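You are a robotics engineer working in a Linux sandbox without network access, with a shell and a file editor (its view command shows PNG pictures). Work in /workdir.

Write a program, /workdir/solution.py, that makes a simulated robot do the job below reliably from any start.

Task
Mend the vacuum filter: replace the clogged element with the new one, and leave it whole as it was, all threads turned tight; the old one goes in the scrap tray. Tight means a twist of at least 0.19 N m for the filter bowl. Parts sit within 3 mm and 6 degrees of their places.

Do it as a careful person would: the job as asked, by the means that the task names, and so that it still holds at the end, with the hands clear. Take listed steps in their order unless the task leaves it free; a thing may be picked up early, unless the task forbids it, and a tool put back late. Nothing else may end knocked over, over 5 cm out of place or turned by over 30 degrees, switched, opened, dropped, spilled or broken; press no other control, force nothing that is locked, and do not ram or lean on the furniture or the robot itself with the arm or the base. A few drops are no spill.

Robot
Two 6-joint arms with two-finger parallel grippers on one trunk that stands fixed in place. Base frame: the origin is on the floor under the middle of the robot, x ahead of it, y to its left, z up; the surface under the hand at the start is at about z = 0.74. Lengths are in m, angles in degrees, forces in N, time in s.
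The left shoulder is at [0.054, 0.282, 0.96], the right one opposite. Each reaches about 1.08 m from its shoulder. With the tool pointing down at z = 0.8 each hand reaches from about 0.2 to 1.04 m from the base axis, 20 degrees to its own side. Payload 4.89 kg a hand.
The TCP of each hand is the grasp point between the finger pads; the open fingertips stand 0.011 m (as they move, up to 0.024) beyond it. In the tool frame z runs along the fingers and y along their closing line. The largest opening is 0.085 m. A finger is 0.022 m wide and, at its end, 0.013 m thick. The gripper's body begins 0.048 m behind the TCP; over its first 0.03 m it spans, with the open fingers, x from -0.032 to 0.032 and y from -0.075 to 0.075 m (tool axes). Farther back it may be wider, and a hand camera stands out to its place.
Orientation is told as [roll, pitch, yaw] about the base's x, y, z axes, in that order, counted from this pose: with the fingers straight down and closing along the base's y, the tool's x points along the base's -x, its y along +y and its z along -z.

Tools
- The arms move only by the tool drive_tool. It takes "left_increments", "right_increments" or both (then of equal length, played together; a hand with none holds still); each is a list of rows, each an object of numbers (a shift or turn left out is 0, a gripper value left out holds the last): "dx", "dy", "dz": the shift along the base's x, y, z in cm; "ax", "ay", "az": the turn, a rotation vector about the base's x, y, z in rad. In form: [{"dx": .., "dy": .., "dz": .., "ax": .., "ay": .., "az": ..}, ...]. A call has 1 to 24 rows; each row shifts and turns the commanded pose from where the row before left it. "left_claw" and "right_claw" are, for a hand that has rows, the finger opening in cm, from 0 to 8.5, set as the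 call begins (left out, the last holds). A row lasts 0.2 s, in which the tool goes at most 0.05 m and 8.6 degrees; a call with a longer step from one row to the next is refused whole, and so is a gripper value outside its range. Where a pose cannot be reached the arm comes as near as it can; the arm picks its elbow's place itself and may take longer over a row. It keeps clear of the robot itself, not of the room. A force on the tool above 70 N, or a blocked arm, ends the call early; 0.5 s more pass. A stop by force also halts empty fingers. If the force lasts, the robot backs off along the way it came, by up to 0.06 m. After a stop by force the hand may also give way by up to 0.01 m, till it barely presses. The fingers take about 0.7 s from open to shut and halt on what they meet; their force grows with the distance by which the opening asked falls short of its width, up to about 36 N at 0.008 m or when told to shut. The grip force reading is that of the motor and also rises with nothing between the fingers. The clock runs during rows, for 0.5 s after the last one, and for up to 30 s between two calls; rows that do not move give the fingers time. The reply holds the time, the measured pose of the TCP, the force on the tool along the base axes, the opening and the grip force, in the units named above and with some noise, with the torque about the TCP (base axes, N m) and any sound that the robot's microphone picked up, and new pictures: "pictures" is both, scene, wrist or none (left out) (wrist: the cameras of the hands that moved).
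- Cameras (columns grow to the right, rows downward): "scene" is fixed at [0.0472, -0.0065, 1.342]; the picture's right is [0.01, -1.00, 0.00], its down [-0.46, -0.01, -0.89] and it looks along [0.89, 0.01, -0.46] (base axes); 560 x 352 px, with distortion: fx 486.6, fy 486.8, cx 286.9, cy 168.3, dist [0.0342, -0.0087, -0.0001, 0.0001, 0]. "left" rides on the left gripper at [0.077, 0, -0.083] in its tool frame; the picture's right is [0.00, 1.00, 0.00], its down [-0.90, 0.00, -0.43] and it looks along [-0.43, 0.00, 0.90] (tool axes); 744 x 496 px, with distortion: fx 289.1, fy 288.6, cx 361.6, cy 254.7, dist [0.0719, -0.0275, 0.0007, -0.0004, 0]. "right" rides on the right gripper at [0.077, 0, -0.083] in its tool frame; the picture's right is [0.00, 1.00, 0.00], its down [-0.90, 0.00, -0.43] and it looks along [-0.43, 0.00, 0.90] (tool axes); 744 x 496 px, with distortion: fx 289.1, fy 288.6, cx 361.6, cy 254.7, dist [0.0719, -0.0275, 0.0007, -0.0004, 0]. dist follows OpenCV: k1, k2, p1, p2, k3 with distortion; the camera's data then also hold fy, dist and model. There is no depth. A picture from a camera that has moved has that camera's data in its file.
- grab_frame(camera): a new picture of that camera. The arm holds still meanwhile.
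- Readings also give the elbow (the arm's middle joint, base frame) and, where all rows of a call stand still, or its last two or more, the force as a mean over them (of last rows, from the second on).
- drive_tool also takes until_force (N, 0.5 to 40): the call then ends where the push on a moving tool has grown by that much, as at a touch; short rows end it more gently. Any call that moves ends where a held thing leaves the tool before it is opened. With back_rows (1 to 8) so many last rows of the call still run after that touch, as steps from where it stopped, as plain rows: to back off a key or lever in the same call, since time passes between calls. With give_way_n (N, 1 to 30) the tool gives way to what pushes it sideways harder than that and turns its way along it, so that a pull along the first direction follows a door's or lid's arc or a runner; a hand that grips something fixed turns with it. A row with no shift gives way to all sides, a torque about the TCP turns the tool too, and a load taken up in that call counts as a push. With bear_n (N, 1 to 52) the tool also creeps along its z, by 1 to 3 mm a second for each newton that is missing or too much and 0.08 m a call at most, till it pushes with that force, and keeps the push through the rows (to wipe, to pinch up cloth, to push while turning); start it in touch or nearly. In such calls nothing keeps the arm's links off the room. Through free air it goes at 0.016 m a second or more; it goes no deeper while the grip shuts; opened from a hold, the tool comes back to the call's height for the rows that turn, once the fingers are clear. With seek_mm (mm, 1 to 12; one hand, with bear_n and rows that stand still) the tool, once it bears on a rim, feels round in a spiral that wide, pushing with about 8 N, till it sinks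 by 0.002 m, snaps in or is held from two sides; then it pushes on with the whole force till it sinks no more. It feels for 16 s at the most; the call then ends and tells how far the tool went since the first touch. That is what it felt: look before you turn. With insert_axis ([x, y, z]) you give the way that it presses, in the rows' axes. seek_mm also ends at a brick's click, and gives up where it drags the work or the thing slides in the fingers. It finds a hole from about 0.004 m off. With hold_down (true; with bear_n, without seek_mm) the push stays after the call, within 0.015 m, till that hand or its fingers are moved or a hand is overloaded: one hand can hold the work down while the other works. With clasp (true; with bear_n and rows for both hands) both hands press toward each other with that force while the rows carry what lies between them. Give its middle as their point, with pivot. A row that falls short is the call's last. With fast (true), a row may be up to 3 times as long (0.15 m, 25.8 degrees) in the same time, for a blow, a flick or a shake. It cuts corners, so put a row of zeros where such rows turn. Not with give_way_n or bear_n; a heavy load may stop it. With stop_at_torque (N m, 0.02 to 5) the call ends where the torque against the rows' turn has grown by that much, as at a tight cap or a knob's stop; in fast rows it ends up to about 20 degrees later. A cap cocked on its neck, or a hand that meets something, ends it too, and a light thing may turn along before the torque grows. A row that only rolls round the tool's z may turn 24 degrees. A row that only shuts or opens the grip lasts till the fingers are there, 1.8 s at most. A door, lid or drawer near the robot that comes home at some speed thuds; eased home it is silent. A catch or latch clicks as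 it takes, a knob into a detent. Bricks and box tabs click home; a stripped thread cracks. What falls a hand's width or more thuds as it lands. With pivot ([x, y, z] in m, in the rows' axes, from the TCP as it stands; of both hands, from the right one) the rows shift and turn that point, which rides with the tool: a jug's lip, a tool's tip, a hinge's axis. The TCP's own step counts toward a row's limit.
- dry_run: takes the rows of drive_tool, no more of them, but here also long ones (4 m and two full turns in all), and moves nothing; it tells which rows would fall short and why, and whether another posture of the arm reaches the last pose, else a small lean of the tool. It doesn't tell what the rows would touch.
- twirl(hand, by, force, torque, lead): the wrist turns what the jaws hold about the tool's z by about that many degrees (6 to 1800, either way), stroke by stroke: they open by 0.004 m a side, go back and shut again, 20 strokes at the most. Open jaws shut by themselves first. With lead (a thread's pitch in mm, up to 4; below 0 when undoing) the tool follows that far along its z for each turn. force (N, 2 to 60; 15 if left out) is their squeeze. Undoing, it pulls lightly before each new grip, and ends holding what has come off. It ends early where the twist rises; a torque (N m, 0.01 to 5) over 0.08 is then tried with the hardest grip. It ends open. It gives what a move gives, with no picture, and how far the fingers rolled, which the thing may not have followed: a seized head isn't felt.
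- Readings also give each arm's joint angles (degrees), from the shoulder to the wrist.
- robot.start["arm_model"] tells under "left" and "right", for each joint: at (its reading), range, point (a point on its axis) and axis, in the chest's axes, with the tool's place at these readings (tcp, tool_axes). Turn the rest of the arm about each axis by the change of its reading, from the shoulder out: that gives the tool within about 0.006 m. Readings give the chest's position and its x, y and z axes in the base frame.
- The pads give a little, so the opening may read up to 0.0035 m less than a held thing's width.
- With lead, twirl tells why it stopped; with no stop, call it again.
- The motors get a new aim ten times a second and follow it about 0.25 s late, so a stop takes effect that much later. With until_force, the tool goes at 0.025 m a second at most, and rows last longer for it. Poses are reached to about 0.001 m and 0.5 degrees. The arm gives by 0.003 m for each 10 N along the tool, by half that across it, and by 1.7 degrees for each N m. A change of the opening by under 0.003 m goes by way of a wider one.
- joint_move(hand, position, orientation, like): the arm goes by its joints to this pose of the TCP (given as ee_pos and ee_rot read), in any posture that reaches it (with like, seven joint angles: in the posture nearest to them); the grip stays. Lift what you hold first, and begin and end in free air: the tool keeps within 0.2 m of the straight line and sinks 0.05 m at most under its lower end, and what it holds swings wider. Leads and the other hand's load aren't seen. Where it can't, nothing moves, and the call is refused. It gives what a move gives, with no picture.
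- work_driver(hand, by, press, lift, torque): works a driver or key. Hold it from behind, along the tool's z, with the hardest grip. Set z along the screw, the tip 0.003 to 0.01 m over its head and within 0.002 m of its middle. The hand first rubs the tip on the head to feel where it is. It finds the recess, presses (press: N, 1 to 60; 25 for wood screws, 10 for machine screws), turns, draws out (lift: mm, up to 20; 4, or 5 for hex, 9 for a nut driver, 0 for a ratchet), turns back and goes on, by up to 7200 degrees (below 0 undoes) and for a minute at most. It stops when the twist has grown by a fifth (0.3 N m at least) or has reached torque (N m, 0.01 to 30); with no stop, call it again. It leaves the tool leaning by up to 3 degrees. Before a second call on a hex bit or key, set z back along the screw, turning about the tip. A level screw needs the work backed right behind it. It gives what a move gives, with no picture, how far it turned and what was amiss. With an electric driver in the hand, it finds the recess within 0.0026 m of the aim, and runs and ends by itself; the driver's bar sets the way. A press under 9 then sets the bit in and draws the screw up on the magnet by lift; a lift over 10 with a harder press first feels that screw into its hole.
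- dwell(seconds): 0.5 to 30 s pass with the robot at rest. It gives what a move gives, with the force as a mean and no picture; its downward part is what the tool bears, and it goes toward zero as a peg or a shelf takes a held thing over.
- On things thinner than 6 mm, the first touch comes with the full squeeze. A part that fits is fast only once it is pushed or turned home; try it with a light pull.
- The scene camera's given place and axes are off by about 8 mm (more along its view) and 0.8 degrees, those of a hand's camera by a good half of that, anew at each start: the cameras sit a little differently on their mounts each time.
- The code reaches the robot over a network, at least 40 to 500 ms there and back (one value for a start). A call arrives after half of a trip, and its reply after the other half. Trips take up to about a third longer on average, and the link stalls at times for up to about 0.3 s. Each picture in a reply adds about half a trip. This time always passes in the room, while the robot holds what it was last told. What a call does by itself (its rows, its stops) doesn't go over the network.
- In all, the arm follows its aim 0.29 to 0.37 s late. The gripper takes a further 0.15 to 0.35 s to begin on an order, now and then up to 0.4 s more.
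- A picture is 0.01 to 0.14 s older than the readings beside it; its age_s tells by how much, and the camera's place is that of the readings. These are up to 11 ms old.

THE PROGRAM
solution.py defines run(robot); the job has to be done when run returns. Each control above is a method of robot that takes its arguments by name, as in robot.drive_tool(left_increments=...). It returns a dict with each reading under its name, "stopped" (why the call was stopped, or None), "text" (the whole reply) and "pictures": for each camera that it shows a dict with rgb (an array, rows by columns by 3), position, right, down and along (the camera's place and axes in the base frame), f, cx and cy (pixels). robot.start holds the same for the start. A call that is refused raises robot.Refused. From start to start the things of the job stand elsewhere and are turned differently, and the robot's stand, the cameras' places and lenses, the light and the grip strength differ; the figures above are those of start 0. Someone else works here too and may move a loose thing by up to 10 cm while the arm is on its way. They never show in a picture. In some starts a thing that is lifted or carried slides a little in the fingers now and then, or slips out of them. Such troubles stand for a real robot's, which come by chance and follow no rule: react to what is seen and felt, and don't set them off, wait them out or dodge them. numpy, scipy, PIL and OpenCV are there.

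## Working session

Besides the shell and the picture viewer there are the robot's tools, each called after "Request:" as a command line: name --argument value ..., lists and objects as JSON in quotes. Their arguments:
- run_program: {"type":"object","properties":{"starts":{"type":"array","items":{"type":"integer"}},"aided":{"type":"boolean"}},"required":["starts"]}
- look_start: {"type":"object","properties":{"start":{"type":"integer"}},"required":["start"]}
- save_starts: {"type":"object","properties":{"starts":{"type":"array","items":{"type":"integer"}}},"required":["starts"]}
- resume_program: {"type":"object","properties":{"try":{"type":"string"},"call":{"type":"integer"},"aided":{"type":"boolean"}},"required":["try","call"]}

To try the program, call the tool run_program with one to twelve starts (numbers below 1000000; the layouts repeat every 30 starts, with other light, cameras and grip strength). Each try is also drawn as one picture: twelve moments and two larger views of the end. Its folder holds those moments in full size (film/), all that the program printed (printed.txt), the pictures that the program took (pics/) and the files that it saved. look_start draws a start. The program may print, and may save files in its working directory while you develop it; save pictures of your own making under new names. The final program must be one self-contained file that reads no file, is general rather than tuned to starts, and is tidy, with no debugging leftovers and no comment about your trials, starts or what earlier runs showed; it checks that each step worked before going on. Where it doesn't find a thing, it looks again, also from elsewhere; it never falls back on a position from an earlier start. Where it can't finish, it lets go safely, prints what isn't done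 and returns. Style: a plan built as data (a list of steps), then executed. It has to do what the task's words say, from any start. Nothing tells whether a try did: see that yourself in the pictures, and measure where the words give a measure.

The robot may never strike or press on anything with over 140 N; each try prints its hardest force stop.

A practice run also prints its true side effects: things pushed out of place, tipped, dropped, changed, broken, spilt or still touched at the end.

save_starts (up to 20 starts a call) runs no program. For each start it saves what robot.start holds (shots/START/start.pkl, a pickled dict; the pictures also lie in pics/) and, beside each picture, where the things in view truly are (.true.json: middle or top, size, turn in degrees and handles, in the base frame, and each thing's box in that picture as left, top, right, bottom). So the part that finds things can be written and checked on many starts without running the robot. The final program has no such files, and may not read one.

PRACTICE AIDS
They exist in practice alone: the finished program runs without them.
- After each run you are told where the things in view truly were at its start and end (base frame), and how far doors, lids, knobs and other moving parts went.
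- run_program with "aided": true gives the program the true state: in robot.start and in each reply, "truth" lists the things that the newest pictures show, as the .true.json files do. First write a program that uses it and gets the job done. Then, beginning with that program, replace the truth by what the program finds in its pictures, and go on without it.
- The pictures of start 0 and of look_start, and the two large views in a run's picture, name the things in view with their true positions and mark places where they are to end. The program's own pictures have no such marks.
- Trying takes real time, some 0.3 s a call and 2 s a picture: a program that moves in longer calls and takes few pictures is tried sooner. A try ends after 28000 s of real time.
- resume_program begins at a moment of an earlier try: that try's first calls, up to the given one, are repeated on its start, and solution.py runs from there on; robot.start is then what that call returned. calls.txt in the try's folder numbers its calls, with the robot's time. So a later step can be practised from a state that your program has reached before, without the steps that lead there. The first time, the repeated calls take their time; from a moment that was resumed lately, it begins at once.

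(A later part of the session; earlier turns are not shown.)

Request:
run_program --starts '[1,2,5,6,9,10,11,12,13,14,16,17]' --aided true

```text
start 1: the program ran to its end; ended at 544 s after 250 calls; force stops 0; side effects: none; picture: runs/017_start1/film.png
truly, at the start (base frame, m): new element middle [0.335, -0.189, 0.766], turned -168.0 degrees; filter bowl middle [0.385, 0.0, 0.817], turned -90.0 degrees; clogged element middle [0.385, 0.0, 0.808], turned -90.0 degrees; scrap top [0.365, 0.235, 0.744], turned -90.0 degrees; filter leaflet middle [0.575, 0.006, 0.873], turned -80.0 degrees; white sensor block middle [0.615, -0.32, 0.749], turned 12.0 degrees; wet pulp pot middle [0.415, -0.34, 0.756], turned -103.0 degrees; scrap tray middle [0.365, 0.235, 0.757], turned -90.0 degrees
truly, at the end (base frame, m): new element middle [0.385, 0.0, 0.808], turned -166.0 degrees; filter bowl middle [0.385, 0.0, 0.817], turned 37.0 degrees; clogged element middle [0.337, 0.198, 0.77], turned -90.0 degrees; scrap top [0.365, 0.235, 0.744], turned -90.0 degrees; wet pulp pot middle [0.415, -0.34, 0.756], turned -103.0 degrees; scrap tray middle [0.365, 0.235, 0.757], turned -90.0 degrees; white sensor block middle [0.615, -0.32, 0.749], turned 12.0 degrees
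Trouble while trying to put the bowl back on its neck: the bowl slipped out of the fingers.
Done: the new element is in, the old one in the tray, the bowl tight at 0.33 N m.

start 2: the program ran to its end; ended at 603 s after 245 calls; force stops 0; side effects: none; picture: runs/017_start2/film.png
truly, at the start (base frame, m): new element middle [0.6, -0.012, 0.766], turned 106.0 degrees; filter bowl middle [0.485, 0.1, 0.817], turned -90.0 degrees; clogged element middle [0.485, 0.1, 0.808], turned -90.0 degrees; scrap top [0.465, 0.335, 0.744], turned -90.0 degrees; filter leaflet middle [0.762, 0.065, 0.873], turned -91.0 degrees; wet pulp pot middle [0.515, -0.24, 0.756], turned -103.0 degrees; white sensor block middle [0.715, -0.22, 0.749], turned 12.0 degrees; scrap tray middle [0.465, 0.335, 0.757], turned -90.0 degrees
truly, at the end (base frame, m): new element middle [0.485, 0.1, 0.808], turned 105.0 degrees; filter bowl middle [0.485, 0.1, 0.817], turned 97.0 degrees; clogged element middle [0.467, 0.335, 0.77], turned -90.0 degrees; scrap top [0.465, 0.335, 0.744], turned -90.0 degrees; scrap tray middle [0.465, 0.335, 0.757], turned -90.0 degrees; wet pulp pot middle [0.515, -0.24, 0.756], turned -103.0 degrees
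Trouble while trying to put the bowl back on its neck: the bowl slipped out of the fingers.
Done: the new element is in, the old one in the tray, the bowl tight at 0.31 N m.

start 5: the program ran to its end; ended at 531 s after 238 calls; force stops 0; side effects: none; picture: runs/017_start5/film.png
truly, at the start (base frame, m): new element middle [0.512, -0.146, 0.766], turned 146.0 degrees; filter bowl middle [0.385, -0.1, 0.817], turned -90.0 degrees; clogged element middle [0.385, -0.1, 0.808], turned -90.0 degrees; scrap top [0.365, 0.135, 0.744], turned -90.0 degrees; white sensor block middle [0.615, -0.42, 0.749], turned 12.0 degrees; filter leaflet middle [0.701, -0.101, 0.873], turned -97.0 degrees; wet pulp pot middle [0.415, -0.44, 0.756], turned -103.0 degrees; scrap tray middle [0.365, 0.135, 0.757], turned -90.0 degrees; paint brush middle [0.805, -0.52, 0.748], turned -110.0 degrees
truly, at the end (base frame, m): new element middle [0.385, -0.1, 0.808], turned 137.0 degrees; filter bowl middle [0.385, -0.1, 0.817], turned -169.0 degrees; clogged element middle [0.364, 0.137, 0.759], turned -90.0 degrees; scrap top [0.365, 0.135, 0.744], turned -90.0 degrees; wet pulp pot middle [0.415, -0.44, 0.756], turned -103.0 degrees; white sensor block middle [0.615, -0.42, 0.749], turned 12.0 degrees
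Trouble while trying to put the clogged element in the scrap tray: the clogged element slipped out of the fingers.
Trouble while trying to put the bowl back on its neck: the fingers closed to 0.045 m, which is not on the bowl.
Done: the new element is in, the old one in the tray, the bowl tight at 0.31 N m.

start 6: the program ran to its end; ended at 1022 s after 437 calls; force stops 0; side effects: none; picture: runs/017_start6/film.png
truly, at the start (base frame, m): new element middle [0.397, 0.014, 0.766], turned -93.0 degrees; filter bowl middle [0.435, -0.1, 0.817], turned -90.0 degrees; clogged element middle [0.435, -0.1, 0.808], turned -90.0 degrees; scrap top [0.415, 0.135, 0.744], turned -90.0 degrees; white sensor block middle [0.665, -0.42, 0.749], turned 12.0 degrees; filter leaflet middle [0.681, -0.014, 0.873], turned -101.0 degrees; wet pulp pot middle [0.465, -0.44, 0.756], turned -103.0 degrees; scrap tray middle [0.415, 0.135, 0.757], turned -90.0 degrees; paint brush middle [0.855, -0.52, 0.748], turned -110.0 degrees
truly, at the end (base frame, m): new element middle [0.435, -0.1, 0.808], turned -136.0 degrees; filter bowl middle [0.435, -0.1, 0.817], turned -36.0 degrees; clogged element middle [0.422, 0.122, 0.77], turned -90.0 degrees; scrap top [0.415, 0.135, 0.744], turned -90.0 degrees; wet pulp pot middle [0.465, -0.44, 0.756], turned -103.0 degrees; white sensor block middle [0.665, -0.42, 0.749], turned 12.0 degrees
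Trouble while trying to seat the new element: the fingers closed to 0.000 m, which is not on the new element.
Trouble while trying to seat the new element: the new element slipped out of the fingers.
Trouble while trying to screw the bowl tight: the bowl turns without getting tight.
Done: the new element is in, the old one in the tray, the bowl tight at 0.32 N m.

start 9: the program ran to its end; ended at 534 s after 243 calls; force stops 0; side effects: none; picture: runs/017_start9/film.png
truly, at the start (base frame, m): filter bowl middle [0.435, -0.05, 0.817], turned -90.0 degrees; clogged element middle [0.435, -0.05, 0.808], turned -90.0 degrees; scrap top [0.415, 0.185, 0.744], turned -90.0 degrees; white sensor block middle [0.665, -0.37, 0.749], turned 12.0 degrees; wet pulp pot middle [0.465, -0.39, 0.756], turned -103.0 degrees; filter leaflet middle [0.66, 0.022, 0.873], turned -104.0 degrees; paint brush middle [0.855, -0.47, 0.748], turned -110.0 degrees; scrap tray middle [0.415, 0.185, 0.757], turned -90.0 degrees
truly, at the end (base frame, m): new element middle [0.435, -0.05, 0.808], turned -127.0 degrees; filter bowl middle [0.435, -0.05, 0.817], turned 154.0 degrees; clogged element middle [0.416, 0.19, 0.77], turned -90.0 degrees; wet pulp pot middle [0.465, -0.39, 0.756], turned -103.0 degrees; white sensor block middle [0.665, -0.37, 0.749], turned 12.0 degrees; scrap tray middle [0.415, 0.185, 0.757], turned -90.0 degrees
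Trouble while trying to put the bowl back on its neck: the bowl slipped out of the fingers.
Done: the new element is in, the old one in the tray, the bowl tight at 0.31 N m.

start 10: the program ran to its end; ended at 555 s after 261 calls; force stops 0; side effects: none; picture: runs/017_start10/film.png
truly, at the start (base frame, m): new element middle [0.475, -0.199, 0.766], turned -93.0 degrees; filter bowl middle [0.435, -0.05, 0.817], turned -90.0 degrees; clogged element middle [0.435, -0.05, 0.808], turned -90.0 degrees; scrap top [0.415, 0.185, 0.744], turned -90.0 degrees; filter leaflet middle [0.719, 0.061, 0.873], turned -83.0 degrees; scrap tray middle [0.415, 0.185, 0.757], turned -90.0 degrees; white sensor block middle [0.665, -0.37, 0.749], turned 12.0 degrees; wet pulp pot middle [0.465, -0.39, 0.756], turned -103.0 degrees; paint brush middle [0.855, -0.47, 0.748], turned -110.0 degrees
truly, at the end (base frame, m): new element middle [0.435, -0.05, 0.808], turned -75.0 degrees; filter bowl middle [0.435, -0.05, 0.817], turned 4.0 degrees; clogged element middle [0.417, 0.189, 0.77], turned -90.0 degrees; scrap top [0.415, 0.185, 0.744], turned -90.0 degrees; wet pulp pot middle [0.465, -0.39, 0.756], turned -103.0 degrees; white sensor block middle [0.665, -0.37, 0.749], turned 12.0 degrees; scrap tray middle [0.415, 0.185, 0.757], turned -90.0 degrees
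Trouble while trying to seat the new element: the new element slipped out of the fingers.
Done: the new element is in, the old one in the tray, the bowl tight at 0.32 N m.

start 11: the program ran to its end; ended at 614 s after 290 calls; force stops 0; side effects: none; picture: runs/017_start11/film.png
truly, at the start (base frame, m): new element middle [0.462, -0.257, 0.766], turned -109.0 degrees; filter bowl middle [0.485, -0.1, 0.817], turned -90.0 degrees; clogged element middle [0.485, -0.1, 0.808], turned -90.0 degrees; scrap top [0.465, 0.135, 0.744], turned -90.0 degrees; scrap tray middle [0.465, 0.135, 0.757], turned -90.0 degrees; filter leaflet middle [0.701, -0.042, 0.873], turned -82.0 degrees; wet pulp pot middle [0.515, -0.44, 0.756], turned -103.0 degrees; white sensor block middle [0.715, -0.42, 0.749], turned 12.0 degrees
truly, at the end (base frame, m): new element middle [0.485, -0.1, 0.808], turned -111.0 degrees; filter bowl middle [0.485, -0.1, 0.817], turned -172.0 degrees; clogged element middle [0.482, 0.187, 0.77], turned -90.0 degrees; scrap top [0.465, 0.135, 0.744], turned -90.0 degrees; wet pulp pot middle [0.515, -0.44, 0.756], turned -103.0 degrees
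Trouble while trying to seat the new element: the new element slipped out of the fingers.
Done: the new element is in, the old one in the tray, the bowl tight at 0.32 N m.

start 12: the program ran to its end; ended at 700 s after 367 calls; force stops 1, the hardest at 74 N; side effects: none; picture: runs/017_start12/film.png
truly, at the start (base frame, m): new element middle [0.418, -0.319, 0.766], turned 177.0 degrees; filter bowl middle [0.385, -0.05, 0.817], turned -90.0 degrees; clogged element middle [0.385, -0.05, 0.808], turned -90.0 degrees; scrap top [0.365, 0.185, 0.744], turned -90.0 degrees; white sensor block middle [0.615, -0.37, 0.749], turned 12.0 degrees; filter leaflet middle [0.574, 0.014, 0.873], turned -95.0 degrees; wet pulp pot middle [0.415, -0.39, 0.756], turned -103.0 degrees; paint brush middle [0.805, -0.47, 0.748], turned -110.0 degrees; scrap tray middle [0.365, 0.185, 0.757], turned -90.0 degrees
truly, at the end (base frame, m): new element middle [0.385, -0.05, 0.808], turned -153.0 degrees; filter bowl middle [0.385, -0.05, 0.817], turned -77.0 degrees; clogged element middle [0.362, 0.175, 0.77], turned -90.0 degrees; scrap top [0.365, 0.185, 0.744], turned -90.0 degrees; wet pulp pot middle [0.415, -0.39, 0.756], turned -103.0 degrees; white sensor block middle [0.615, -0.37, 0.749], turned 12.0 degrees; scrap tray middle [0.365, 0.185, 0.757], turned -90.0 degrees
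Trouble while trying to unscrew the bowl and stand it aside: the bowl slipped out of the fingers.
Trouble while trying to screw the bowl tight: the left hand was held up: stopped in row 2 (left hand): the force on the tool passed its limit at 74 N (the readings are from after the stop); the commanded pose is now the measured one.
Done: the new element is in, the old one in the tray, the bowl tight at 0.31 N m.

start 13: the program ran to its end; ended at 441 s after 192 calls; force stops 0; side effects: none; picture: runs/017_start13/film.png
truly, at the start (base frame, m): new element middle [0.353, -0.219, 0.766], turned 97.0 degrees; filter bowl middle [0.385, 0.05, 0.817], turned -90.0 degrees; clogged element middle [0.385, 0.05, 0.808], turned -90.0 degrees; scrap top [0.365, 0.285, 0.744], turned -90.0 degrees; filter leaflet middle [0.58, 0.098, 0.873], turned -87.0 degrees; scrap tray middle [0.365, 0.285, 0.757], turned -90.0 degrees; white sensor block middle [0.615, -0.27, 0.749], turned 12.0 degrees; wet pulp pot middle [0.415, -0.29, 0.756], turned -103.0 degrees; paint brush middle [0.805, -0.37, 0.748], turned -110.0 degrees
truly, at the end (base frame, m): new element middle [0.385, 0.05, 0.808], turned 98.0 degrees; filter bowl middle [0.385, 0.05, 0.817], turned -170.0 degrees; clogged element middle [0.37, 0.246, 0.759], turned 0.0 degrees; scrap top [0.365, 0.285, 0.744], turned -90.0 degrees; wet pulp pot middle [0.415, -0.29, 0.756], turned -103.0 degrees; scrap tray middle [0.365, 0.285, 0.757], turned -90.0 degrees; white sensor block middle [0.615, -0.27, 0.749], turned 12.0 degrees
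Trouble while trying to put the clogged element in the scrap tray: the clogged element slipped out of the fingers.
Done: the new element is in, the old one in the tray, the bowl tight at 0.32 N m.

start 14: the program ran to its end; ended at 529 s after 226 calls; force stops 0; side effects: none; picture: runs/017_start14/film.png
truly, at the start (base frame, m): new element middle [0.419, -0.226, 0.766], turned -153.0 degrees; filter bowl middle [0.385, 0.0, 0.817], turned -90.0 degrees; clogged element middle [0.385, 0.0, 0.808], turned -90.0 degrees; scrap top [0.365, 0.235, 0.744], turned -90.0 degrees; wet pulp pot middle [0.415, -0.34, 0.756], turned -103.0 degrees; filter leaflet middle [0.646, -0.012, 0.873], turned -90.0 degrees; white sensor block middle [0.615, -0.32, 0.749], turned 12.0 degrees; scrap tray middle [0.365, 0.235, 0.757], turned -90.0 degrees
truly, at the end (base frame, m): new element middle [0.385, 0.0, 0.808], turned -151.0 degrees; filter bowl middle [0.385, 0.0, 0.817], turned 6.0 degrees; clogged element middle [0.371, 0.243, 0.759], turned 90.0 degrees; scrap top [0.365, 0.235, 0.744], turned -90.0 degrees; wet pulp pot middle [0.415, -0.34, 0.756], turned -103.0 degrees; scrap tray middle [0.365, 0.235, 0.757], turned -90.0 degrees; white sensor block middle [0.615, -0.32, 0.749], turned 12.0 degrees
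Trouble while trying to put the clogged element in the scrap tray: the clogged element slipped out of the fingers.
Done: the new element is in, the old one in the tray, the bowl tight at 0.32 N m.

start 16: the program ran to its end; ended at 558 s after 233 calls; force stops 0; side effects: none; picture: runs/017_start16/film.png
truly, at the start (base frame, m): new element middle [0.903, -0.057, 0.766], turned 79.0 degrees; filter bowl middle [0.767, -0.06, 0.817], turned -135.0 degrees; clogged element middle [0.767, -0.06, 0.808], turned -135.0 degrees; scrap top [0.919, 0.12, 0.744], turned -135.0 degrees; wet pulp pot middle [0.548, -0.322, 0.756], turned -148.0 degrees; white sensor block middle [0.703, -0.449, 0.749], turned -33.0 degrees; filter leaflet middle [0.957, -0.331, 0.873], turned -128.0 degrees
truly, at the end (base frame, m): new element middle [0.767, -0.061, 0.808], turned 63.0 degrees; filter bowl middle [0.767, -0.06, 0.817], turned 148.0 degrees; clogged element middle [0.921, 0.118, 0.759], turned -45.0 degrees; scrap top [0.92, 0.121, 0.744], turned -135.0 degrees; wet pulp pot middle [0.548, -0.322, 0.756], turned -148.0 degrees
Trouble while trying to put the clogged element in the scrap tray: the clogged element slipped out of the fingers.
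Done: the new element is in, the old one in the tray, the bowl tight at 0.33 N m.

start 17: the program ran to its end; ended at 433 s after 206 calls; force stops 0; side effects: none; picture: runs/017_start17/film.png
truly, at the start (base frame, m): filter bowl middle [0.385, 0.05, 0.817], turned -90.0 degrees; clogged element middle [0.385, 0.05, 0.808], turned -90.0 degrees; scrap top [0.365, 0.285, 0.744], turned -90.0 degrees; filter leaflet middle [0.579, 0.164, 0.873], turned -86.0 degrees; scrap tray middle [0.365, 0.285, 0.757], turned -90.0 degrees; white sensor block middle [0.615, -0.27, 0.749], turned 12.0 degrees; wet pulp pot middle [0.415, -0.29, 0.756], turned -103.0 degrees
truly, at the end (base frame, m): new element middle [0.385, 0.05, 0.808], turned -30.0 degrees; filter bowl middle [0.385, 0.05, 0.817], turned 109.0 degrees; clogged element middle [0.367, 0.285, 0.77], turned -101.0 degrees; scrap top [0.365, 0.285, 0.744], turned -90.0 degrees; wet pulp pot middle [0.415, -0.29, 0.756], turned -103.0 degrees; scrap tray middle [0.365, 0.285, 0.757], turned -90.0 degrees; filter leaflet middle [0.579, 0.164, 0.873], turned -86.0 degrees; white sensor block middle [0.615, -0.27, 0.749], turned 12.0 degrees
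Trouble while trying to unscrew the bowl and stand it aside: the bowl slipped out of the fingers.
Done: the new element is in, the old one in the tray, the bowl tight at 0.32 N m.
```

```bash
cd /workdir; cp dev/core.py dev/core_v2.py; f(){ grep -vE "VIEW|find_site|has_colour|likely_poses 0\." runs/017_start$1/log.txt | cut -c1-230; }; echo "=== 12"; f 12 | grep -B32 -A10 "PRINT.*74 N"; echo "=== 5"; f 5 | grep -B14 -A22 "PRINT.*0.045"
```

```text
=== 12
  222 l t=416.5 n=2 {'left_claw': 0.0} p=[0.3854, -0.0466, 0.8288] r=[0.1, 0.7, 89.8] F=[0.8, 0.2, 1.9] M=[0.04, -0.01, 0.0] gap=0.0528
  223 l t=422.4 n=22 {'bear_n': 5, 'stop_at_torque': 0.15} p=[0.3859, -0.0533, 0.8275] r=[0.0, -0.5, -90.0] F=[0.1, -19.1, 3.2] M=[-0.05, -0.09, 0.07] gap=0.0528
  224 l t=424.3 n=1 {'left_claw': 7.180000000000001} p=[0.3858, -0.0535, 0.8274] r=[0.0, -0.4, -90.0] F=[0.4, -0.9, -0.5] M=[0.0, 0.01, -0.03] gap=0.0725
  225 l t=429.4 n=22  p=[0.3846, -0.0417, 0.8318] r=[0.1, -0.2, 89.9] F=[0.6, -0.4, -0.6] M=[0.01, -0.02, 0.01] gap=0.0725
  226 l t=431.6 n=2 {'left_claw': 0.0} p=[0.3847, -0.0417, 0.8319] r=[0.1, -0.2, 89.9] F=[-0.1, -0.2, 0.2] M=[-0.04, 0.02, 0.01] gap=0.0524
  227 l t=434.9 n=22 {'bear_n': 5, 'stop_at_torque': 0.15} p=[0.3916, -0.0446, 0.8316] r=[-0.1, -0.4, 41.8] F=[0.4, -0.4, -0.4] M=[0.0, 0.01, -0.06] gap=0.0524
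      TEXT ['stopped in row 7 (left hand): the torque grew by the amount asked; the commanded pose is now the measured one']
  228 l t=435.8 n=1  p=[0.3917, -0.0447, 0.8316] r=[-0.1, -0.4, 40.8] F=[0.0, 0.1, -0.7] M=[0.01, -0.01, 0.06] gap=0.0524
  229 l t=436.6 n=1  p=[0.3918, -0.0449, 0.8316] r=[-0.2, -0.5, 39.3] F=[2.4, -2.9, -0.1] M=[0.07, 0.02, 0.08] gap=0.0524
  230 l t=437.5 n=1  p=[0.3919, -0.045, 0.8316] r=[-0.1, -0.3, 38.2] F=[3.9, -2.0, -0.3] M=[0.03, 0.06, 0.06] gap=0.0524
  231 l t=438.4 n=1  p=[0.392, -0.0451, 0.8316] r=[-0.2, -0.3, 37.1] F=[3.8, -6.5, -0.4] M=[0.03, 0.01, 0.1] gap=0.0524
  232 l t=439.2 n=1  p=[0.3921, -0.045, 0.8305] r=[-0.1, -0.4, 36.0] F=[4.9, -2.3, 0.5] M=[0.04, 0.06, 0.07] gap=0.0524
  233 l t=440.1 n=1  p=[0.3922, -0.0451, 0.8305] r=[-0.2, -0.5, 34.5] F=[5.7, -5.1, -0.1] M=[0.06, 0.12, 0.08] gap=0.0524
  234 l t=441.0 n=1  p=[0.3923, -0.0453, 0.8304] r=[-0.2, -0.5, 33.5] F=[4.4, -8.4, -0.3] M=[0.05, -0.02, 0.14] gap=0.0524
  235 l t=441.9 n=1  p=[0.3924, -0.0454, 0.8304] r=[-0.1, -0.4, 32.4] F=[3.7, -6.7, 0.0] M=[0.1, 0.04, 0.12] gap=0.0524
  236 l t=442.7 n=1  p=[0.3943, -0.0445, 0.8304] r=[-0.1, -0.3, 31.0] F=[2.1, -4.3, 0.5] M=[0.03, 0.02, 0.05] gap=0.0524
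  237 l t=443.6 n=1  p=[0.3944, -0.0446, 0.8304] r=[0.0, -0.5, 29.9] F=[2.9, -3.6, -0.2] M=[0.01, 0.04, 0.07] gap=0.0524
  238 l t=444.4 n=1  p=[0.3945, -0.0448, 0.8304] r=[0.0, -0.4, 28.5] F=[6.8, -4.9, 0.2] M=[0.06, 0.05, 0.17] gap=0.0524
  239 l t=445.3 n=1  p=[0.3946, -0.0449, 0.8304] r=[-0.1, -0.5, 27.6] F=[6.5, -3.2, 0.5] M=[0.07, 0.06, 0.09] gap=0.0524
  240 l t=446.2 n=1  p=[0.3936, -0.0455, 0.8313] r=[0.0, -0.5, 26.3] F=[5.1, -5.4, 0.4] M=[0.04, 0.11, 0.11] gap=0.0524
  241 l t=447.1 n=1  p=[0.3937, -0.0457, 0.8313] r=[-0.1, -0.4, 25.3] F=[3.4, -5.4, -0.4] M=[0.09, 0.06, 0.11] gap=0.0524
  242 l t=447.9 n=1  p=[0.3938, -0.0459, 0.8313] r=[-0.2, -0.5, 23.7] F=[5.6, -7.4, 0.1] M=[0.12, 0.04, 0.15] gap=0.0524
  243 l t=448.8 n=1  p=[0.3938, -0.046, 0.8313] r=[-0.1, -0.5, 22.8] F=[8.4, -12.1, -1.6] M=[0.28, 0.16, 0.17] gap=0.0524
  244 l t=449.6 n=1  p=[0.3929, -0.047, 0.8317] r=[0.0, -0.6, 21.3] F=[5.2, -5.4, 1.6] M=[0.03, 0.1, 0.07] gap=0.0524
  245 l t=450.5 n=1  p=[0.3929, -0.0471, 0.8318] r=[0.0, -0.7, 20.5] F=[10.9, -9.2, -0.3] M=[0.37, 0.29, 0.18] gap=0.0524
  246 l t=451.4 n=1  p=[0.393, -0.0473, 0.8317] r=[-0.1, -0.5, 19.1] F=[2.5, -5.9, 2.4] M=[-0.04, -0.01, 0.11] gap=0.0524
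  247 l t=452.2 n=1  p=[0.393, -0.0474, 0.8317] r=[-0.2, -0.6, 18.1] F=[6.8, -6.5, 0.4] M=[0.17, 0.2, 0.12] gap=0.0524
  248 l t=453.1 n=1  p=[0.3932, -0.048, 0.8304] r=[-0.3, -0.9, 16.6] F=[9.5, -10.0, 0.0] M=[0.36, 0.32, 0.15] gap=0.0524
  249 l t=454.0 n=1  p=[0.3932, -0.0481, 0.8303] r=[-0.3, -0.8, 15.7] F=[4.7, -9.4, 0.0] M=[-0.04, 0.0, 0.1] gap=0.0524
  250 l t=454.8 n=1  p=[0.3933, -0.0483, 0.8303] r=[-0.4, -0.7, 14.4] F=[8.4, -13.2, -0.3] M=[0.08, -0.47, 0.07] gap=0.0524
  251 l t=455.9 n=2  p=[0.3908, -0.0484, 0.8362] r=[0.0, -0.7, 14.7] F=[4.1, -4.3, -2.3] M=[0.59, 0.37, 0.08] gap=0.0524
      TEXT ['stopped in row 2 (left hand): the force on the tool passed its limit at 74 N (the readings are from after the stop); the commanded pose is now the measured one']
PRINT Trouble while trying to screw the bowl tight: the left hand was held up: stopped in row 2 (left hand): the force on the tool passed its limit at 74 N (the readings are from after the stop); the commanded pose is now the meas
>> make_safe
  252 l t=457.2 n=1 {'left_claw': 7.140000000000001} p=[0.3908, -0.0482, 0.8361] r=[-1.0, -1.1, 14.6] F=[0.7, -0.5, -0.3] M=[-0.02, 0.0, 0.01] gap=0.0711
  253 l t=458.2 n=2  p=[0.3921, -0.0482, 0.9008] r=[-1.0, -1.1, 14.6] F=[-0.1, 0.2, 1.1] M=[0.01, 0.0, -0.02] gap=0.0711
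==== CHECK unscrew the bowl and stand it aside
   * choose 0.2s (28, [0.387, -0.049, 0.922, -45.042, 0.0], 0.085, 'awk', np.float64(0.0))
  255 l t=460.6 n=6 {'left_claw': 8.5} p=[0.3875, -0.0498, 0.9218] r=[0.3, 0.0, 44.8] F=[-0.4, -0.6, -0.3] M=[-0.01, 0.03, -0.03] gap=0.085
  257 l t=464.4 n=14 {'left_claw': 8.5} p=[0.3864, -0.0481, 0.9219] r=[0.1, 0.0, -45.2] F=[-0.7, 0.4, -0.3] M=[-0.04, -0.01, 0.01] gap=0.085
   * likely_poses 1.0s ('the bowl', 2106, [([0.387, -0.049, 0.817], 0, 0.75)])
   * likely_poses 1.4s ('the bowl', 4050, [([0.386, -0.048, 0.82], 3, 0.84)])
   * measure 3.4s ('the bowl', [0.3862, -0.0484, 0.817], [0.0, 0.0, 1.0], 'tilt', 0, 'fit', 0.74, 'TRUE', ([0.385, -0.05, 0.822], 'tilt', 0, 'yaw', -177.0))
=== 5
   * is_at 12.8s ('the new element', 'seat', True)
==== CHECK put the bowl back on its neck
   * choose 0.8s (28, [0.52, -0.039, 0.88, 45.276, 0.0], 0.085, 'awk', np.float64(0.0))
  141 r t=311.4 n=7 {'right_claw': 8.5} p=[0.5206, -0.0419, 0.8796] r=[0.1, 0.0, -44.7] F=[0.6, 0.3, 0.2] M=[-0.01, 0.01, 0.03] gap=0.0853
  143 r t=315.6 n=14 {'right_claw': 8.5} p=[0.5199, -0.0384, 0.88] r=[0.3, -0.1, 45.2] F=[0.2, 0.7, 0.7] M=[-0.03, 0.03, 0.0] gap=0.0853
   * likely_poses 1.1s ('the bowl', 2106, [([0.518, -0.022, 0.769], 90, 0.21)])
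   * likely_poses 2.6s ('the bowl', 4050, [([0.527, -0.004, 0.777], 47, 0.44)])
   * measure 4.7s ('the bowl', [0.5279, -0.0025, 0.7724], [-0.1, -0.73, 0.67], 'tilt', 48, 'fit', 0.41, 'TRUE', ([0.533, 0.021, 0.775], 'tilt', 0, 'yaw', -175.0))
   * is_at 13.6s ('the bowl', 'seat', False)
>> pick the bowl
   * choose 0.9s (60, [0.527, -0.008, 0.777, 81.994, 0.0], 0.079, 'awk', np.float64(0.0))
  146 r t=320.7 n=7 {'right_claw': 7.9} p=[0.527, -0.007, 0.8613] r=[0.2, 0.1, 82.1] F=[0.1, 0.8, -0.5] M=[0.0, 0.01, 0.0] gap=0.0791
  148 r t=325.6 n=3 {'until_force': 5} p=[0.5278, -0.0077, 0.7765] r=[0.2, 0.1, 82.0] F=[-1.0, -0.5, -0.8] M=[0.0, -0.03, -0.03] gap=0.0791
  149 r t=328.1 n=2 {'right_claw': 0.0} p=[0.5272, -0.0065, 0.7784] r=[-0.1, -0.2, 81.9] F=[-0.5, -2.7, 3.0] M=[-0.03, 0.02, 0.0] gap=0.0452
PRINT Trouble while trying to put the bowl back on its neck: the fingers closed to 0.045 m, which is not on the bowl.
>> make_safe
  150 r t=329.5 n=1 {'right_claw': 6.419999999999999} p=[0.5278, -0.0069, 0.7752] r=[-0.1, -0.2, 81.9] F=[-0.4, -1.3, 1.1] M=[-0.01, 0.0, 0.02] gap=0.0643
  151 r t=331.0 n=3  p=[0.5271, -0.0069, 0.8669] r=[-0.1, -0.2, 81.9] F=[0.3, 0.3, 0.0] M=[-0.02, 0.02, -0.02] gap=0.0643
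==== CHECK unscrew the bowl and stand it aside
   * choose 0.4s (28, [0.528, -0.002, 0.877, -44.724, 0.0], 0.085, 'awk', np.float64(0.0))
  153 r t=333.9 n=7 {'right_claw': 8.5} p=[0.5277, -0.001, 0.8773] r=[-0.2, -0.1, 45.2] F=[0.5, -0.2, 1.4] M=[-0.04, -0.05, -0.01] gap=0.0853
  155 r t=338.2 n=14 {'right_claw': 8.5} p=[0.5282, -0.002, 0.8771] r=[0.1, 0.1, -44.5] F=[-0.4, -0.5, -0.8] M=[0.01, 0.02, -0.03] gap=0.0853
   * likely_poses 1.0s ('the bowl', 2106, [([0.533, 0.025, 0.775], 0, 0.82)])
   * likely_poses 1.7s ('the bowl', 4050, [([0.525, 0.012, 0.773], 31, 0.62)])
   * measure 3.2s ('the bowl', [0.5331, 0.0251, 0.775], [0.0, 0.0, 1.0], 'tilt', 0, 'fit', 0.71, 'TRUE', ([0.533, 0.025, 0.775], 'tilt', 0, 'yaw', -177.0))
   * is_at 10.5s ('the bowl', 'aside', True)
==== CHECK put the clogged element in the scrap tray
   * choose 0.7s (28, [0.364, 0.137, 0.855, 45.276, 0.0], 0.085, 'awk', np.float64(0.0))
  158 r t=343.6 n=10 {'right_claw': 8.5} p=[0.3644, 0.139, 0.8585] r=[0.1, 0.0, -44.5] F=[-0.7, -0.6, -1.4] M=[0.01, 0.01, 0.02] gap=0.0853
  160 r t=347.9 n=14 {'right_claw': 8.5} p=[0.3645, 0.1352, 0.8601] r=[-0.2, 0.0, 45.4] F=[-0.2, 0.3, 0.3] M=[-0.02, -0.03, -0.05] gap=0.0853
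   * likely_poses 1.1s ('the clogged element', 4050, [([0.363, 0.137, 0.761], 78, 0.75)])
   * measure 2.2s ('the clogged element', [0.3634, 0.1369, 0.759], [-1.0, -0.02, 0.0], 'tilt', 90, 'fit', 0.72, 'TRUE', ([0.364, 0.137, 0.759], 'tilt', 90, 'yaw', -90.0))
   * is_at 9.2s ('the clogged element', 'tray', True)
==== CHECK seat the new element
   * choose 0.7s (28, [0.384, -0.099, 0.904, -44.724, 0.0], 0.085, 'awk', np.float64(0.0))
  163 r t=352.8 n=11 {'right_claw': 8.5} p=[0.3843, -0.0989, 0.9034] r=[-0.1, 0.0, 45.3] F=[0.2, -0.3, 0.4] M=[0.0, -0.04, 0.01] gap=0.0853
  165 r t=357.1 n=14 {'right_claw': 8.5} p=[0.3852, -0.099, 0.9046] r=[-0.1, 0.1, -44.8] F=[-0.4, -0.5, 0.2] M=[0.0, -0.01, 0.02] gap=0.0853
```

```bash
cd /workdir; f(){ grep -vE "VIEW|find_site|has_colour|likely_poses 0\." runs/017_start$1/log.txt | cut -c1-230; }; echo "=== 6"; f 6 | grep -B78 -A30 "PRINT.*without getting"
```

```text
=== 6
  247 r t=533.5 n=8 {'right_claw': 8.5} p=[0.4335, -0.0986, 0.9318] r=[0.0, -0.1, -44.7] F=[-0.6, -1.2, -0.3] M=[-0.02, -0.02, 0.02] gap=0.085
  249 r t=537.6 n=14 {'right_claw': 8.5} p=[0.4355, -0.0988, 0.9326] r=[0.1, -0.1, 45.0] F=[0.7, -0.8, 0.0] M=[0.0, 0.01, 0.02] gap=0.085
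   * measure 1.5s ('the bowl', [0.4363, -0.1007, 0.817], [0.0, 0.0, 1.0], 'tilt', 0, 'fit', 0.56, 'TRUE', ([0.435, -0.1, 0.817], 'tilt', 0, 'yaw', 0.0))
   * is_at 7.9s ('the bowl', 'seat', True)
==== CHECK screw the bowl tight
>> screw_on
  251 r t=542.2 n=8 {'right_claw': 8.5} p=[0.4361, -0.1001, 0.8917] r=[-0.1, -0.2, 90.1] F=[1.2, 0.5, -0.3] M=[-0.01, -0.01, -0.03] gap=0.085
  252 r t=545.3 n=2 {'until_force': 5} p=[0.4354, -0.1009, 0.8334] r=[0.0, -0.1, 90.0] F=[-0.3, 0.5, 0.0] M=[0.0, -0.01, -0.02] gap=0.085
  253 r t=547.8 n=2 {'right_claw': 0.0} p=[0.4354, -0.1007, 0.8335] r=[-0.1, -0.2, 90.0] F=[-0.2, -0.2, 0.2] M=[0.0, 0.01, -0.01] gap=0.0532
  254 r t=553.0 n=22 {'bear_n': 5, 'stop_at_torque': 0.15} p=[0.4355, -0.1008, 0.8334] r=[0.0, -0.1, -90.3] F=[1.8, 0.6, 3.1] M=[0.03, 0.04, 0.02] gap=0.0532
  255 r t=554.5 n=1 {'right_claw': 7.22} p=[0.4352, -0.1011, 0.8323] r=[0.0, -0.1, -90.3] F=[-0.5, -0.2, -0.6] M=[0.02, -0.01, -0.03] gap=0.0728
  256 r t=559.7 n=22  p=[0.4341, -0.1001, 0.8324] r=[0.0, 0.1, 90.4] F=[-0.2, -0.2, -0.3] M=[0.01, 0.0, -0.03] gap=0.0728
  257 r t=562.1 n=2 {'right_claw': 0.0} p=[0.4343, -0.1002, 0.8327] r=[-0.1, 0.0, 90.3] F=[0.7, 0.2, 0.7] M=[0.02, 0.01, 0.0] gap=0.0532
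  258 r t=568.6 n=22 {'bear_n': 5, 'stop_at_torque': 0.15} p=[0.4338, -0.1014, 0.831] r=[-0.1, -0.2, -90.0] F=[-0.2, 0.5, 4.4] M=[0.0, 0.13, 0.02] gap=0.0532
  259 r t=570.4 n=1 {'right_claw': 7.22} p=[0.4337, -0.1014, 0.831] r=[-0.1, -0.2, -90.0] F=[-0.2, 0.6, -0.6] M=[0.03, 0.02, 0.01] gap=0.0725
  260 r t=575.7 n=22  p=[0.4332, -0.1004, 0.8343] r=[0.0, -0.1, 90.0] F=[-0.3, -0.9, -0.3] M=[0.01, -0.02, -0.02] gap=0.0725
  261 r t=578.1 n=2 {'right_claw': 0.0} p=[0.4332, -0.1005, 0.8343] r=[0.0, -0.1, 89.9] F=[0.4, -0.3, 0.5] M=[-0.03, -0.03, -0.01] gap=0.0532
  262 r t=584.2 n=22 {'bear_n': 5, 'stop_at_torque': 0.15} p=[0.4333, -0.0999, 0.8342] r=[-0.1, -0.1, -89.9] F=[2.0, 0.1, 5.7] M=[0.0, 0.05, 0.1] gap=0.0532
  263 r t=586.0 n=1 {'right_claw': 7.22} p=[0.4333, -0.0999, 0.8342] r=[-0.1, -0.1, -89.9] F=[1.0, -0.1, -0.2] M=[-0.02, -0.01, 0.0] gap=0.0725
  264 r t=591.2 n=22  p=[0.433, -0.0994, 0.8286] r=[-0.1, 0.0, 90.0] F=[0.3, 0.3, 0.3] M=[-0.04, 0.0, -0.02] gap=0.0725
  265 r t=593.7 n=2 {'right_claw': 0.0} p=[0.4331, -0.0994, 0.8287] r=[-0.1, 0.0, 90.0] F=[0.5, 0.5, 0.6] M=[-0.02, 0.03, 0.03] gap=0.0533
  266 r t=602.1 n=22 {'bear_n': 5, 'stop_at_torque': 0.15} p=[0.4335, -0.0997, 0.8286] r=[-0.2, -0.1, -89.7] F=[2.0, -2.9, 5.9] M=[0.01, 0.03, 0.11] gap=0.0533
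  267 r t=604.0 n=1 {'right_claw': 7.23} p=[0.4335, -0.0998, 0.8285] r=[-0.2, -0.1, -89.8] F=[-0.5, -0.6, -0.4] M=[0.01, 0.0, 0.01] gap=0.0727
  268 r t=609.3 n=22  p=[0.4353, -0.1, 0.8315] r=[0.0, 0.0, 90.1] F=[0.3, -1.0, 0.2] M=[0.0, 0.0, 0.0] gap=0.0727
  269 r t=611.1 n=2 {'right_claw': 0.0} p=[0.4354, -0.1001, 0.8317] r=[0.1, -0.1, 90.1] F=[0.5, -0.2, 0.0] M=[0.04, 0.01, -0.03] gap=0.0531
  270 r t=617.7 n=22 {'bear_n': 5, 'stop_at_torque': 0.15} p=[0.4345, -0.0996, 0.8314] r=[0.1, 0.0, -90.0] F=[-0.3, -1.6, 8.0] M=[0.12, 0.03, 0.05] gap=0.0531
  271 r t=619.6 n=1 {'right_claw': 7.21} p=[0.4344, -0.0997, 0.8313] r=[0.1, -0.1, -90.2] F=[0.1, 0.0, 0.2] M=[-0.02, -0.01, -0.01] gap=0.0721
  272 r t=624.8 n=22  p=[0.434, -0.0991, 0.8314] r=[0.0, 0.0, 90.3] F=[0.4, -0.9, 0.7] M=[0.01, 0.0, 0.01] gap=0.0721
  273 r t=627.3 n=2 {'right_claw': 0.0} p=[0.434, -0.0991, 0.8316] r=[0.1, 0.0, 90.3] F=[0.0, -1.3, 0.0] M=[0.0, -0.01, 0.02] gap=0.0531
  274 r t=635.3 n=22 {'bear_n': 5, 'stop_at_torque': 0.15} p=[0.434, -0.1002, 0.8312] r=[0.1, -0.1, -90.0] F=[2.1, -3.1, 5.4] M=[-0.05, 0.09, 0.04] gap=0.0531
  275 r t=637.2 n=1 {'right_claw': 7.21} p=[0.434, -0.1004, 0.8312] r=[0.1, -0.1, -90.2] F=[0.4, -0.5, -0.2] M=[0.07, 0.02, -0.01] gap=0.0724
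  276 r t=642.4 n=22  p=[0.4328, -0.099, 0.8323] r=[0.0, 0.0, 90.1] F=[-0.4, -0.3, -1.1] M=[-0.04, 0.03, -0.06] gap=0.0724
  277 r t=644.9 n=2 {'right_claw': 0.0} p=[0.4335, -0.0998, 0.8338] r=[-0.5, -0.1, 89.8] F=[2.1, 0.3, -0.1] M=[0.01, -0.08, -0.02] gap=0.0531
  278 r t=653.3 n=22 {'bear_n': 5, 'stop_at_torque': 0.15} p=[0.4334, -0.1005, 0.8338] r=[0.1, -0.1, -90.1] F=[1.4, -2.4, 5.0] M=[-0.05, 0.03, 0.04] gap=0.0531
  279 r t=655.1 n=1 {'right_claw': 7.21} p=[0.4334, -0.1006, 0.8339] r=[0.1, 0.0, -90.2] F=[0.3, 0.1, -0.8] M=[0.0, 0.03, 0.01] gap=0.0723
  280 r t=660.4 n=22  p=[0.4331, -0.1007, 0.8312] r=[0.1, 0.0, 89.8] F=[-0.2, 0.7, 0.0] M=[-0.04, -0.05, 0.02] gap=0.0723
  281 r t=662.8 n=2 {'right_claw': 0.0} p=[0.4336, -0.0994, 0.8318] r=[-0.3, 0.3, 89.6] F=[2.8, -2.8, 2.5] M=[0.04, -0.03, -0.01] gap=0.0535
  282 r t=670.8 n=22 {'bear_n': 5, 'stop_at_torque': 0.15} p=[0.4336, -0.0996, 0.8317] r=[0.3, -0.1, -89.9] F=[3.6, -2.9, 4.4] M=[-0.05, -0.04, 0.09] gap=0.0535
  283 r t=672.7 n=1 {'right_claw': 7.249999999999999} p=[0.4336, -0.0997, 0.8317] r=[0.3, -0.1, -90.0] F=[0.3, 0.4, 1.0] M=[0.0, -0.02, 0.0] gap=0.0731
  284 r t=677.9 n=22  p=[0.4332, -0.0989, 0.8318] r=[0.1, 0.1, 89.8] F=[0.4, 0.3, 0.1] M=[-0.03, -0.02, -0.01] gap=0.0731
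  285 r t=680.4 n=2 {'right_claw': 0.0} p=[0.4335, -0.0991, 0.8323] r=[-0.2, 0.1, 89.7] F=[2.4, 0.8, 0.0] M=[0.03, -0.09, -0.01] gap=0.0533
  286 r t=684.8 n=22 {'bear_n': 5, 'stop_at_torque': 0.15} p=[0.4353, -0.0987, 0.8316] r=[0.1, -0.2, -4.9] F=[-0.1, -0.6, -0.7] M=[0.03, -0.02, 0.03] gap=0.0533
      TEXT ['stopped in row 13 (right hand): the torque grew by the amount asked; the commanded pose is now the measured one']
  287 r t=685.8 n=1  p=[0.4355, -0.0988, 0.8316] r=[0.0, -0.1, -6.1] F=[0.2, -1.5, 0.3] M=[0.0, 0.0, 0.01] gap=0.0533
  288 r t=686.9 n=1  p=[0.4356, -0.0985, 0.8321] r=[0.0, -0.2, -7.1] F=[1.5, -2.4, -0.6] M=[-0.07, -0.05, -0.02] gap=0.0533
  289 r t=687.9 n=1  p=[0.4358, -0.0982, 0.832] r=[-0.4, -0.6, -8.4] F=[1.5, -3.6, -0.1] M=[-0.11, -0.06, 0.04] gap=0.0533
  290 r t=688.9 n=1  p=[0.435, -0.098, 0.8326] r=[-0.2, -0.4, -9.6] F=[1.2, -3.6, 1.9] M=[-0.14, 0.02, 0.05] gap=0.0533
  291 r t=689.9 n=1  p=[0.4347, -0.0979, 0.8327] r=[-0.3, -0.6, -10.7] F=[0.7, -2.5, 0.6] M=[-0.08, 0.01, 0.01] gap=0.0533
  292 r t=691.0 n=1  p=[0.4351, -0.0984, 0.8324] r=[0.1, 0.0, -12.0] F=[1.0, -2.2, 1.9] M=[-0.04, -0.06, 0.03] gap=0.0533
  293 r t=692.0 n=1  p=[0.4347, -0.0982, 0.8325] r=[-0.1, -0.4, -13.5] F=[0.7, -2.5, 1.6] M=[0.01, 0.03, 0.08] gap=0.0533
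  294 r t=693.0 n=1  p=[0.4348, -0.098, 0.8326] r=[-0.3, -0.4, -14.3] F=[1.5, -2.7, 1.3] M=[-0.09, -0.04, 0.01] gap=0.0533
  295 r t=694.1 n=1  p=[0.4349, -0.0983, 0.8325] r=[0.1, -0.2, -15.7] F=[1.5, -0.8, 0.1] M=[-0.02, -0.05, 0.0] gap=0.0533
  296 r t=695.1 n=1  p=[0.4349, -0.0982, 0.8325] r=[0.0, -0.2, -16.8] F=[-0.5, -4.4, 3.1] M=[-0.02, 0.04, 0.03] gap=0.0533
  297 r t=696.1 n=1  p=[0.4344, -0.1001, 0.8319] r=[0.0, -0.6, -18.0] F=[2.3, -3.8, 2.1] M=[-0.04, -0.03, 0.06] gap=0.0533
  298 r t=697.1 n=1  p=[0.4342, -0.1, 0.832] r=[-0.2, -0.8, -19.1] F=[2.8, -2.1, 2.1] M=[-0.05, -0.04, 0.07] gap=0.0533
  299 r t=698.2 n=1  p=[0.4345, -0.0992, 0.8325] r=[0.1, -0.4, -20.6] F=[2.0, -0.9, -0.7] M=[-0.01, -0.08, -0.01] gap=0.0533
  300 r t=699.2 n=1  p=[0.4346, -0.0988, 0.8326] r=[-0.1, -0.6, -21.5] F=[0.6, -1.6, 0.0] M=[-0.04, -0.01, 0.01] gap=0.0533
  301 r t=700.2 n=1  p=[0.4348, -0.099, 0.8324] r=[0.0, -0.1, -23.0] F=[1.0, -0.8, -0.8] M=[0.0, 0.0, 0.0] gap=0.0533
  302 r t=701.2 n=1  p=[0.4348, -0.099, 0.8323] r=[0.1, -0.1, -24.1] F=[-1.2, 0.2, 0.3] M=[-0.01, 0.02, 0.03] gap=0.0533
  303 r t=702.3 n=1  p=[0.4363, -0.1003, 0.8311] r=[0.2, -0.1, -25.1] F=[-0.5, -0.2, 0.2] M=[0.02, -0.01, -0.01] gap=0.0533
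  304 r t=703.3 n=1  p=[0.4362, -0.1001, 0.8312] r=[0.1, -0.2, -26.2] F=[0.4, -3.0, -0.2] M=[-0.07, -0.01, 0.0] gap=0.0533
  305 r t=704.3 n=1  p=[0.4358, -0.0997, 0.8324] r=[0.0, -0.3, -28.0] F=[-0.5, -1.5, 0.0] M=[-0.01, -0.01, -0.01] gap=0.0533
  306 r t=705.4 n=1  p=[0.4361, -0.0991, 0.8331] r=[-0.1, -0.2, -28.8] F=[0.3, -0.4, -0.1] M=[0.0, -0.02, 0.01] gap=0.0533
  307 r t=706.4 n=1  p=[0.4362, -0.0991, 0.8329] r=[0.0, -0.2, -30.0] F=[0.1, -0.2, -0.2] M=[-0.02, -0.02, 0.0] gap=0.0533
  308 r t=707.4 n=1  p=[0.4357, -0.099, 0.8326] r=[0.0, -0.5, -31.3] F=[1.7, -2.7, -0.2] M=[-0.08, -0.1, 0.07] gap=0.0533
  309 r t=708.4 n=1  p=[0.4366, -0.0996, 0.8334] r=[-0.1, -0.5, -32.6] F=[0.9, -3.3, 0.7] M=[-0.11, -0.04, 0.02] gap=0.0533
  310 r t=710.1 n=1 {'right_claw': 7.23} p=[0.4366, -0.0996, 0.8334] r=[0.0, -0.5, -32.7] F=[-0.1, 0.0, -0.6] M=[-0.03, 0.0, -0.03] gap=0.0723
  311 r t=713.9 n=15  p=[0.4322, -0.0998, 0.8319] r=[0.1, -0.2, 90.2] F=[0.7, 0.4, 0.5] M=[-0.01, -0.01, 0.01] gap=0.0723
  312 r t=716.1 n=2 {'right_claw': 0.0} p=[0.4344, -0.1021, 0.8326] r=[-0.4, 0.0, 90.0] F=[2.4, -1.9, 2.8] M=[-0.08, -0.03, 0.01] gap=0.0526
  313 r t=722.6 n=22 {'bear_n': 5, 'stop_at_torque': 0.15} p=[0.4346, -0.1004, 0.8319] r=[0.3, 0.0, -89.9] F=[2.9, 3.2, 6.4] M=[0.04, 0.02, 0.12] gap=0.0526
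  314 r t=724.4 n=1 {'right_claw': 7.16} p=[0.4347, -0.1003, 0.8318] r=[0.2, -0.1, -90.0] F=[-0.1, 0.0, -1.2] M=[0.01, 0.01, -0.01] gap=0.0716
  315 r t=729.6 n=22  p=[0.4315, -0.101, 0.8328] r=[0.2, -0.2, 90.0] F=[0.9, -0.2, -0.7] M=[0.0, 0.04, 0.02] gap=0.0716
  316 r t=732.1 n=2 {'right_claw': 0.0} p=[0.4334, -0.1016, 0.8334] r=[-0.3, -0.1, 89.9] F=[2.4, 0.4, -0.7] M=[-0.01, -0.11, 0.03] gap=0.0525
  317 r t=739.3 n=22 {'bear_n': 5, 'stop_at_torque': 0.15} p=[0.4367, -0.1, 0.8328] r=[-0.1, 0.2, -90.0] F=[-3.3, 2.5, 4.5] M=[0.03, 0.03, 0.09] gap=0.0525
  318 r t=741.2 n=1 {'right_claw': 7.1499999999999995} p=[0.4366, -0.1, 0.8328] r=[-0.1, 0.1, -90.1] F=[0.2, 0.5, -0.7] M=[0.01, -0.01, 0.0] gap=0.0715
  319 r t=746.4 n=22  p=[0.4371, -0.0996, 0.8315] r=[0.0, 0.1, 90.0] F=[0.7, -0.2, 0.0] M=[0.02, 0.01, 0.0] gap=0.0715
  320 r t=748.9 n=2 {'right_claw': 0.0} p=[0.4368, -0.0994, 0.8316] r=[0.5, 0.0, 90.1] F=[-5.9, 1.3, 1.1] M=[0.0, 0.22, -0.02] gap=0.0526
  321 r t=757.7 n=22 {'bear_n': 5, 'stop_at_torque': 0.15} p=[0.4368, -0.1014, 0.8311] r=[-0.2, 0.0, -89.8] F=[-5.6, -1.9, 3.9] M=[0.0, 0.21, 0.11] gap=0.0526
PRINT Trouble while trying to screw the bowl tight: the bowl turns without getting tight.
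>> make_safe
  322 r t=759.8 n=1 {'right_claw': 7.16} p=[0.4367, -0.1014, 0.8311] r=[-0.3, 0.0, -89.8] F=[-0.3, 0.3, 0.0] M=[0.01, 0.01, 0.0] gap=0.0714
  323 r t=761.0 n=2  p=[0.4376, -0.1012, 0.8974] r=[-0.3, 0.1, -89.9] F=[-0.6, 0.8, -0.7] M=[-0.03, -0.02, 0.02] gap=0.0714
==== CHECK unscrew the bowl and stand it aside
   * choose 0.2s (28, [0.436, -0.101, 0.922, 45.044, 0.0], 0.085, 'awk', np.float64(0.0))
  325 r t=764.0 n=8 {'right_claw': 8.5} p=[0.4389, -0.0991, 0.9221] r=[0.3, -0.1, -45.0] F=[0.4, 0.3, -0.2] M=[-0.01, -0.02, 0.0] gap=0.0854
  327 r t=768.2 n=14 {'right_claw': 8.5} p=[0.4362, -0.0997, 0.9229] r=[0.1, 0.0, 44.9] F=[-0.4, -1.1, 0.8] M=[-0.02, 0.01, -0.03] gap=0.0854
   * measure 1.4s ('the bowl', [0.4374, -0.0995, 0.817], [0.0, 0.0, 1.0], 'tilt', 0, 'fit', 0.52, 'TRUE', ([0.436, -0.1, 0.817], 'tilt', 0, 'yaw', 57.0))
   * is_at 6.6s ('the bowl', 'aside', False)
>> unscrew
  329 r t=774.8 n=19 {'right_claw': 8.5} p=[0.4353, -0.0999, 0.8925] r=[-0.1, 0.1, -89.9] F=[0.7, -0.4, -0.1] M=[0.0, 0.0, -0.01] gap=0.0854
  330 r t=778.0 n=2 {'until_force': 5} p=[0.437, -0.1003, 0.8305] r=[-0.2, 0.0, -89.8] F=[-0.4, -0.2, 0.4] M=[-0.01, 0.01, -0.07] gap=0.0854
  331 r t=780.5 n=2 {'right_claw': 0.0} p=[0.4361, -0.0998, 0.8301] r=[-0.2, 0.0, -89.8] F=[-3.2, -0.8, 2.1] M=[-0.01, 0.2, -0.03] gap=0.0525
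  332 r t=786.4 n=22  p=[0.4357, -0.0976, 0.8367] r=[0.1, -0.2, 87.9] F=[-3.4, 6.5, 1.3] M=[-0.01, 0.05, -1.22] gap=0.0527
  333 r t=787.6 n=1 {'until_force': 6} p=[0.4357, -0.0976, 0.8367] r=[0.2, -0.2, 87.9] F=[-0.4, -0.6, -0.5] M=[-0.01, -0.01, -0.09] gap=0.0527
      TEXT ['stopped in row 1 (right hand): TOUCH']
  334 r t=789.0 n=1 {'right_claw': 7.17} p=[0.4357, -0.0976, 0.8367] r=[0.1, -0.2, 87.9] F=[0.2, -0.2, 0.1] M=[-0.01, -0.03, -0.01] gap=0.0719
  335 r t=794.2 n=22  p=[0.4354, -0.0993, 0.8312] r=[0.0, -0.2, -89.9] F=[0.9, -0.2, 0.0] M=[0.0, 0.0, 0.03] gap=0.0719
  336 r t=796.7 n=2 {'right_claw': 0.0} p=[0.4349, -0.0994, 0.8315] r=[-0.1, -0.2, -89.9] F=[-3.2, -0.3, 1.0] M=[-0.07, 0.19, 0.0] gap=0.0533
  337 r t=801.9 n=22  p=[0.4342, -0.0991, 0.8343] r=[-0.1, -0.2, 87.9] F=[2.0, -3.4, -0.4] M=[0.0, -0.06, -1.3] gap=0.053
  338 r t=803.1 n=1 {'until_force': 6} p=[0.4341, -0.0989, 0.8344] r=[-0.1, -0.2, 88.1] F=[-0.4, -1.1, -0.4] M=[0.0, -0.01, -0.01] gap=0.053
      TEXT ['stopped in row 1 (right hand): TOUCH']
  339 r t=804.3 n=1 {'right_claw': 7.199999999999999} p=[0.4342, -0.099, 0.8343] r=[-0.1, -0.2, 88.0] F=[-0.4, 0.7, 1.1] M=[0.0, 0.05, 0.02] gap=0.0722
  340 r t=809.6 n=22  p=[0.4351, -0.0985, 0.8321] r=[-0.3, -0.2, -90.1] F=[-1.3, -0.5, -0.7] M=[0.0, -0.03, -0.01] gap=0.0722
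  341 r t=812.0 n=2 {'right_claw': 0.0} p=[0.4351, -0.0985, 0.8322] r=[-0.3, -0.2, -90.0] F=[-0.6, -0.5, 1.1] M=[0.0, -0.01, 0.01] gap=0.0533
  342 r t=817.2 n=22  p=[0.4355, -0.1003, 0.8334] r=[0.2, 0.3, 89.7] F=[-0.7, -7.1, 0.1] M=[-0.21, 0.06, 0.02] gap=0.0533
  343 r t=818.5 n=1 {'until_force': 6} p=[0.4337, -0.0981, 0.8447] r=[0.0, 0.0, 89.9] F=[-0.5, 0.8, -1.2] M=[-0.02, 0.04, -0.03] gap=0.0533
   * take_up 0.0s ([0.0, 0.0, 0.007], [0.0, 0.0, -1.0])
>> put aside
  344 r t=820.0 n=3  p=[0.4354, -0.0989, 0.9019] r=[0.1, -0.1, 89.8] F=[-0.3, -0.6, -0.9] M=[-0.01, 0.01, -0.02] gap=0.0533
```

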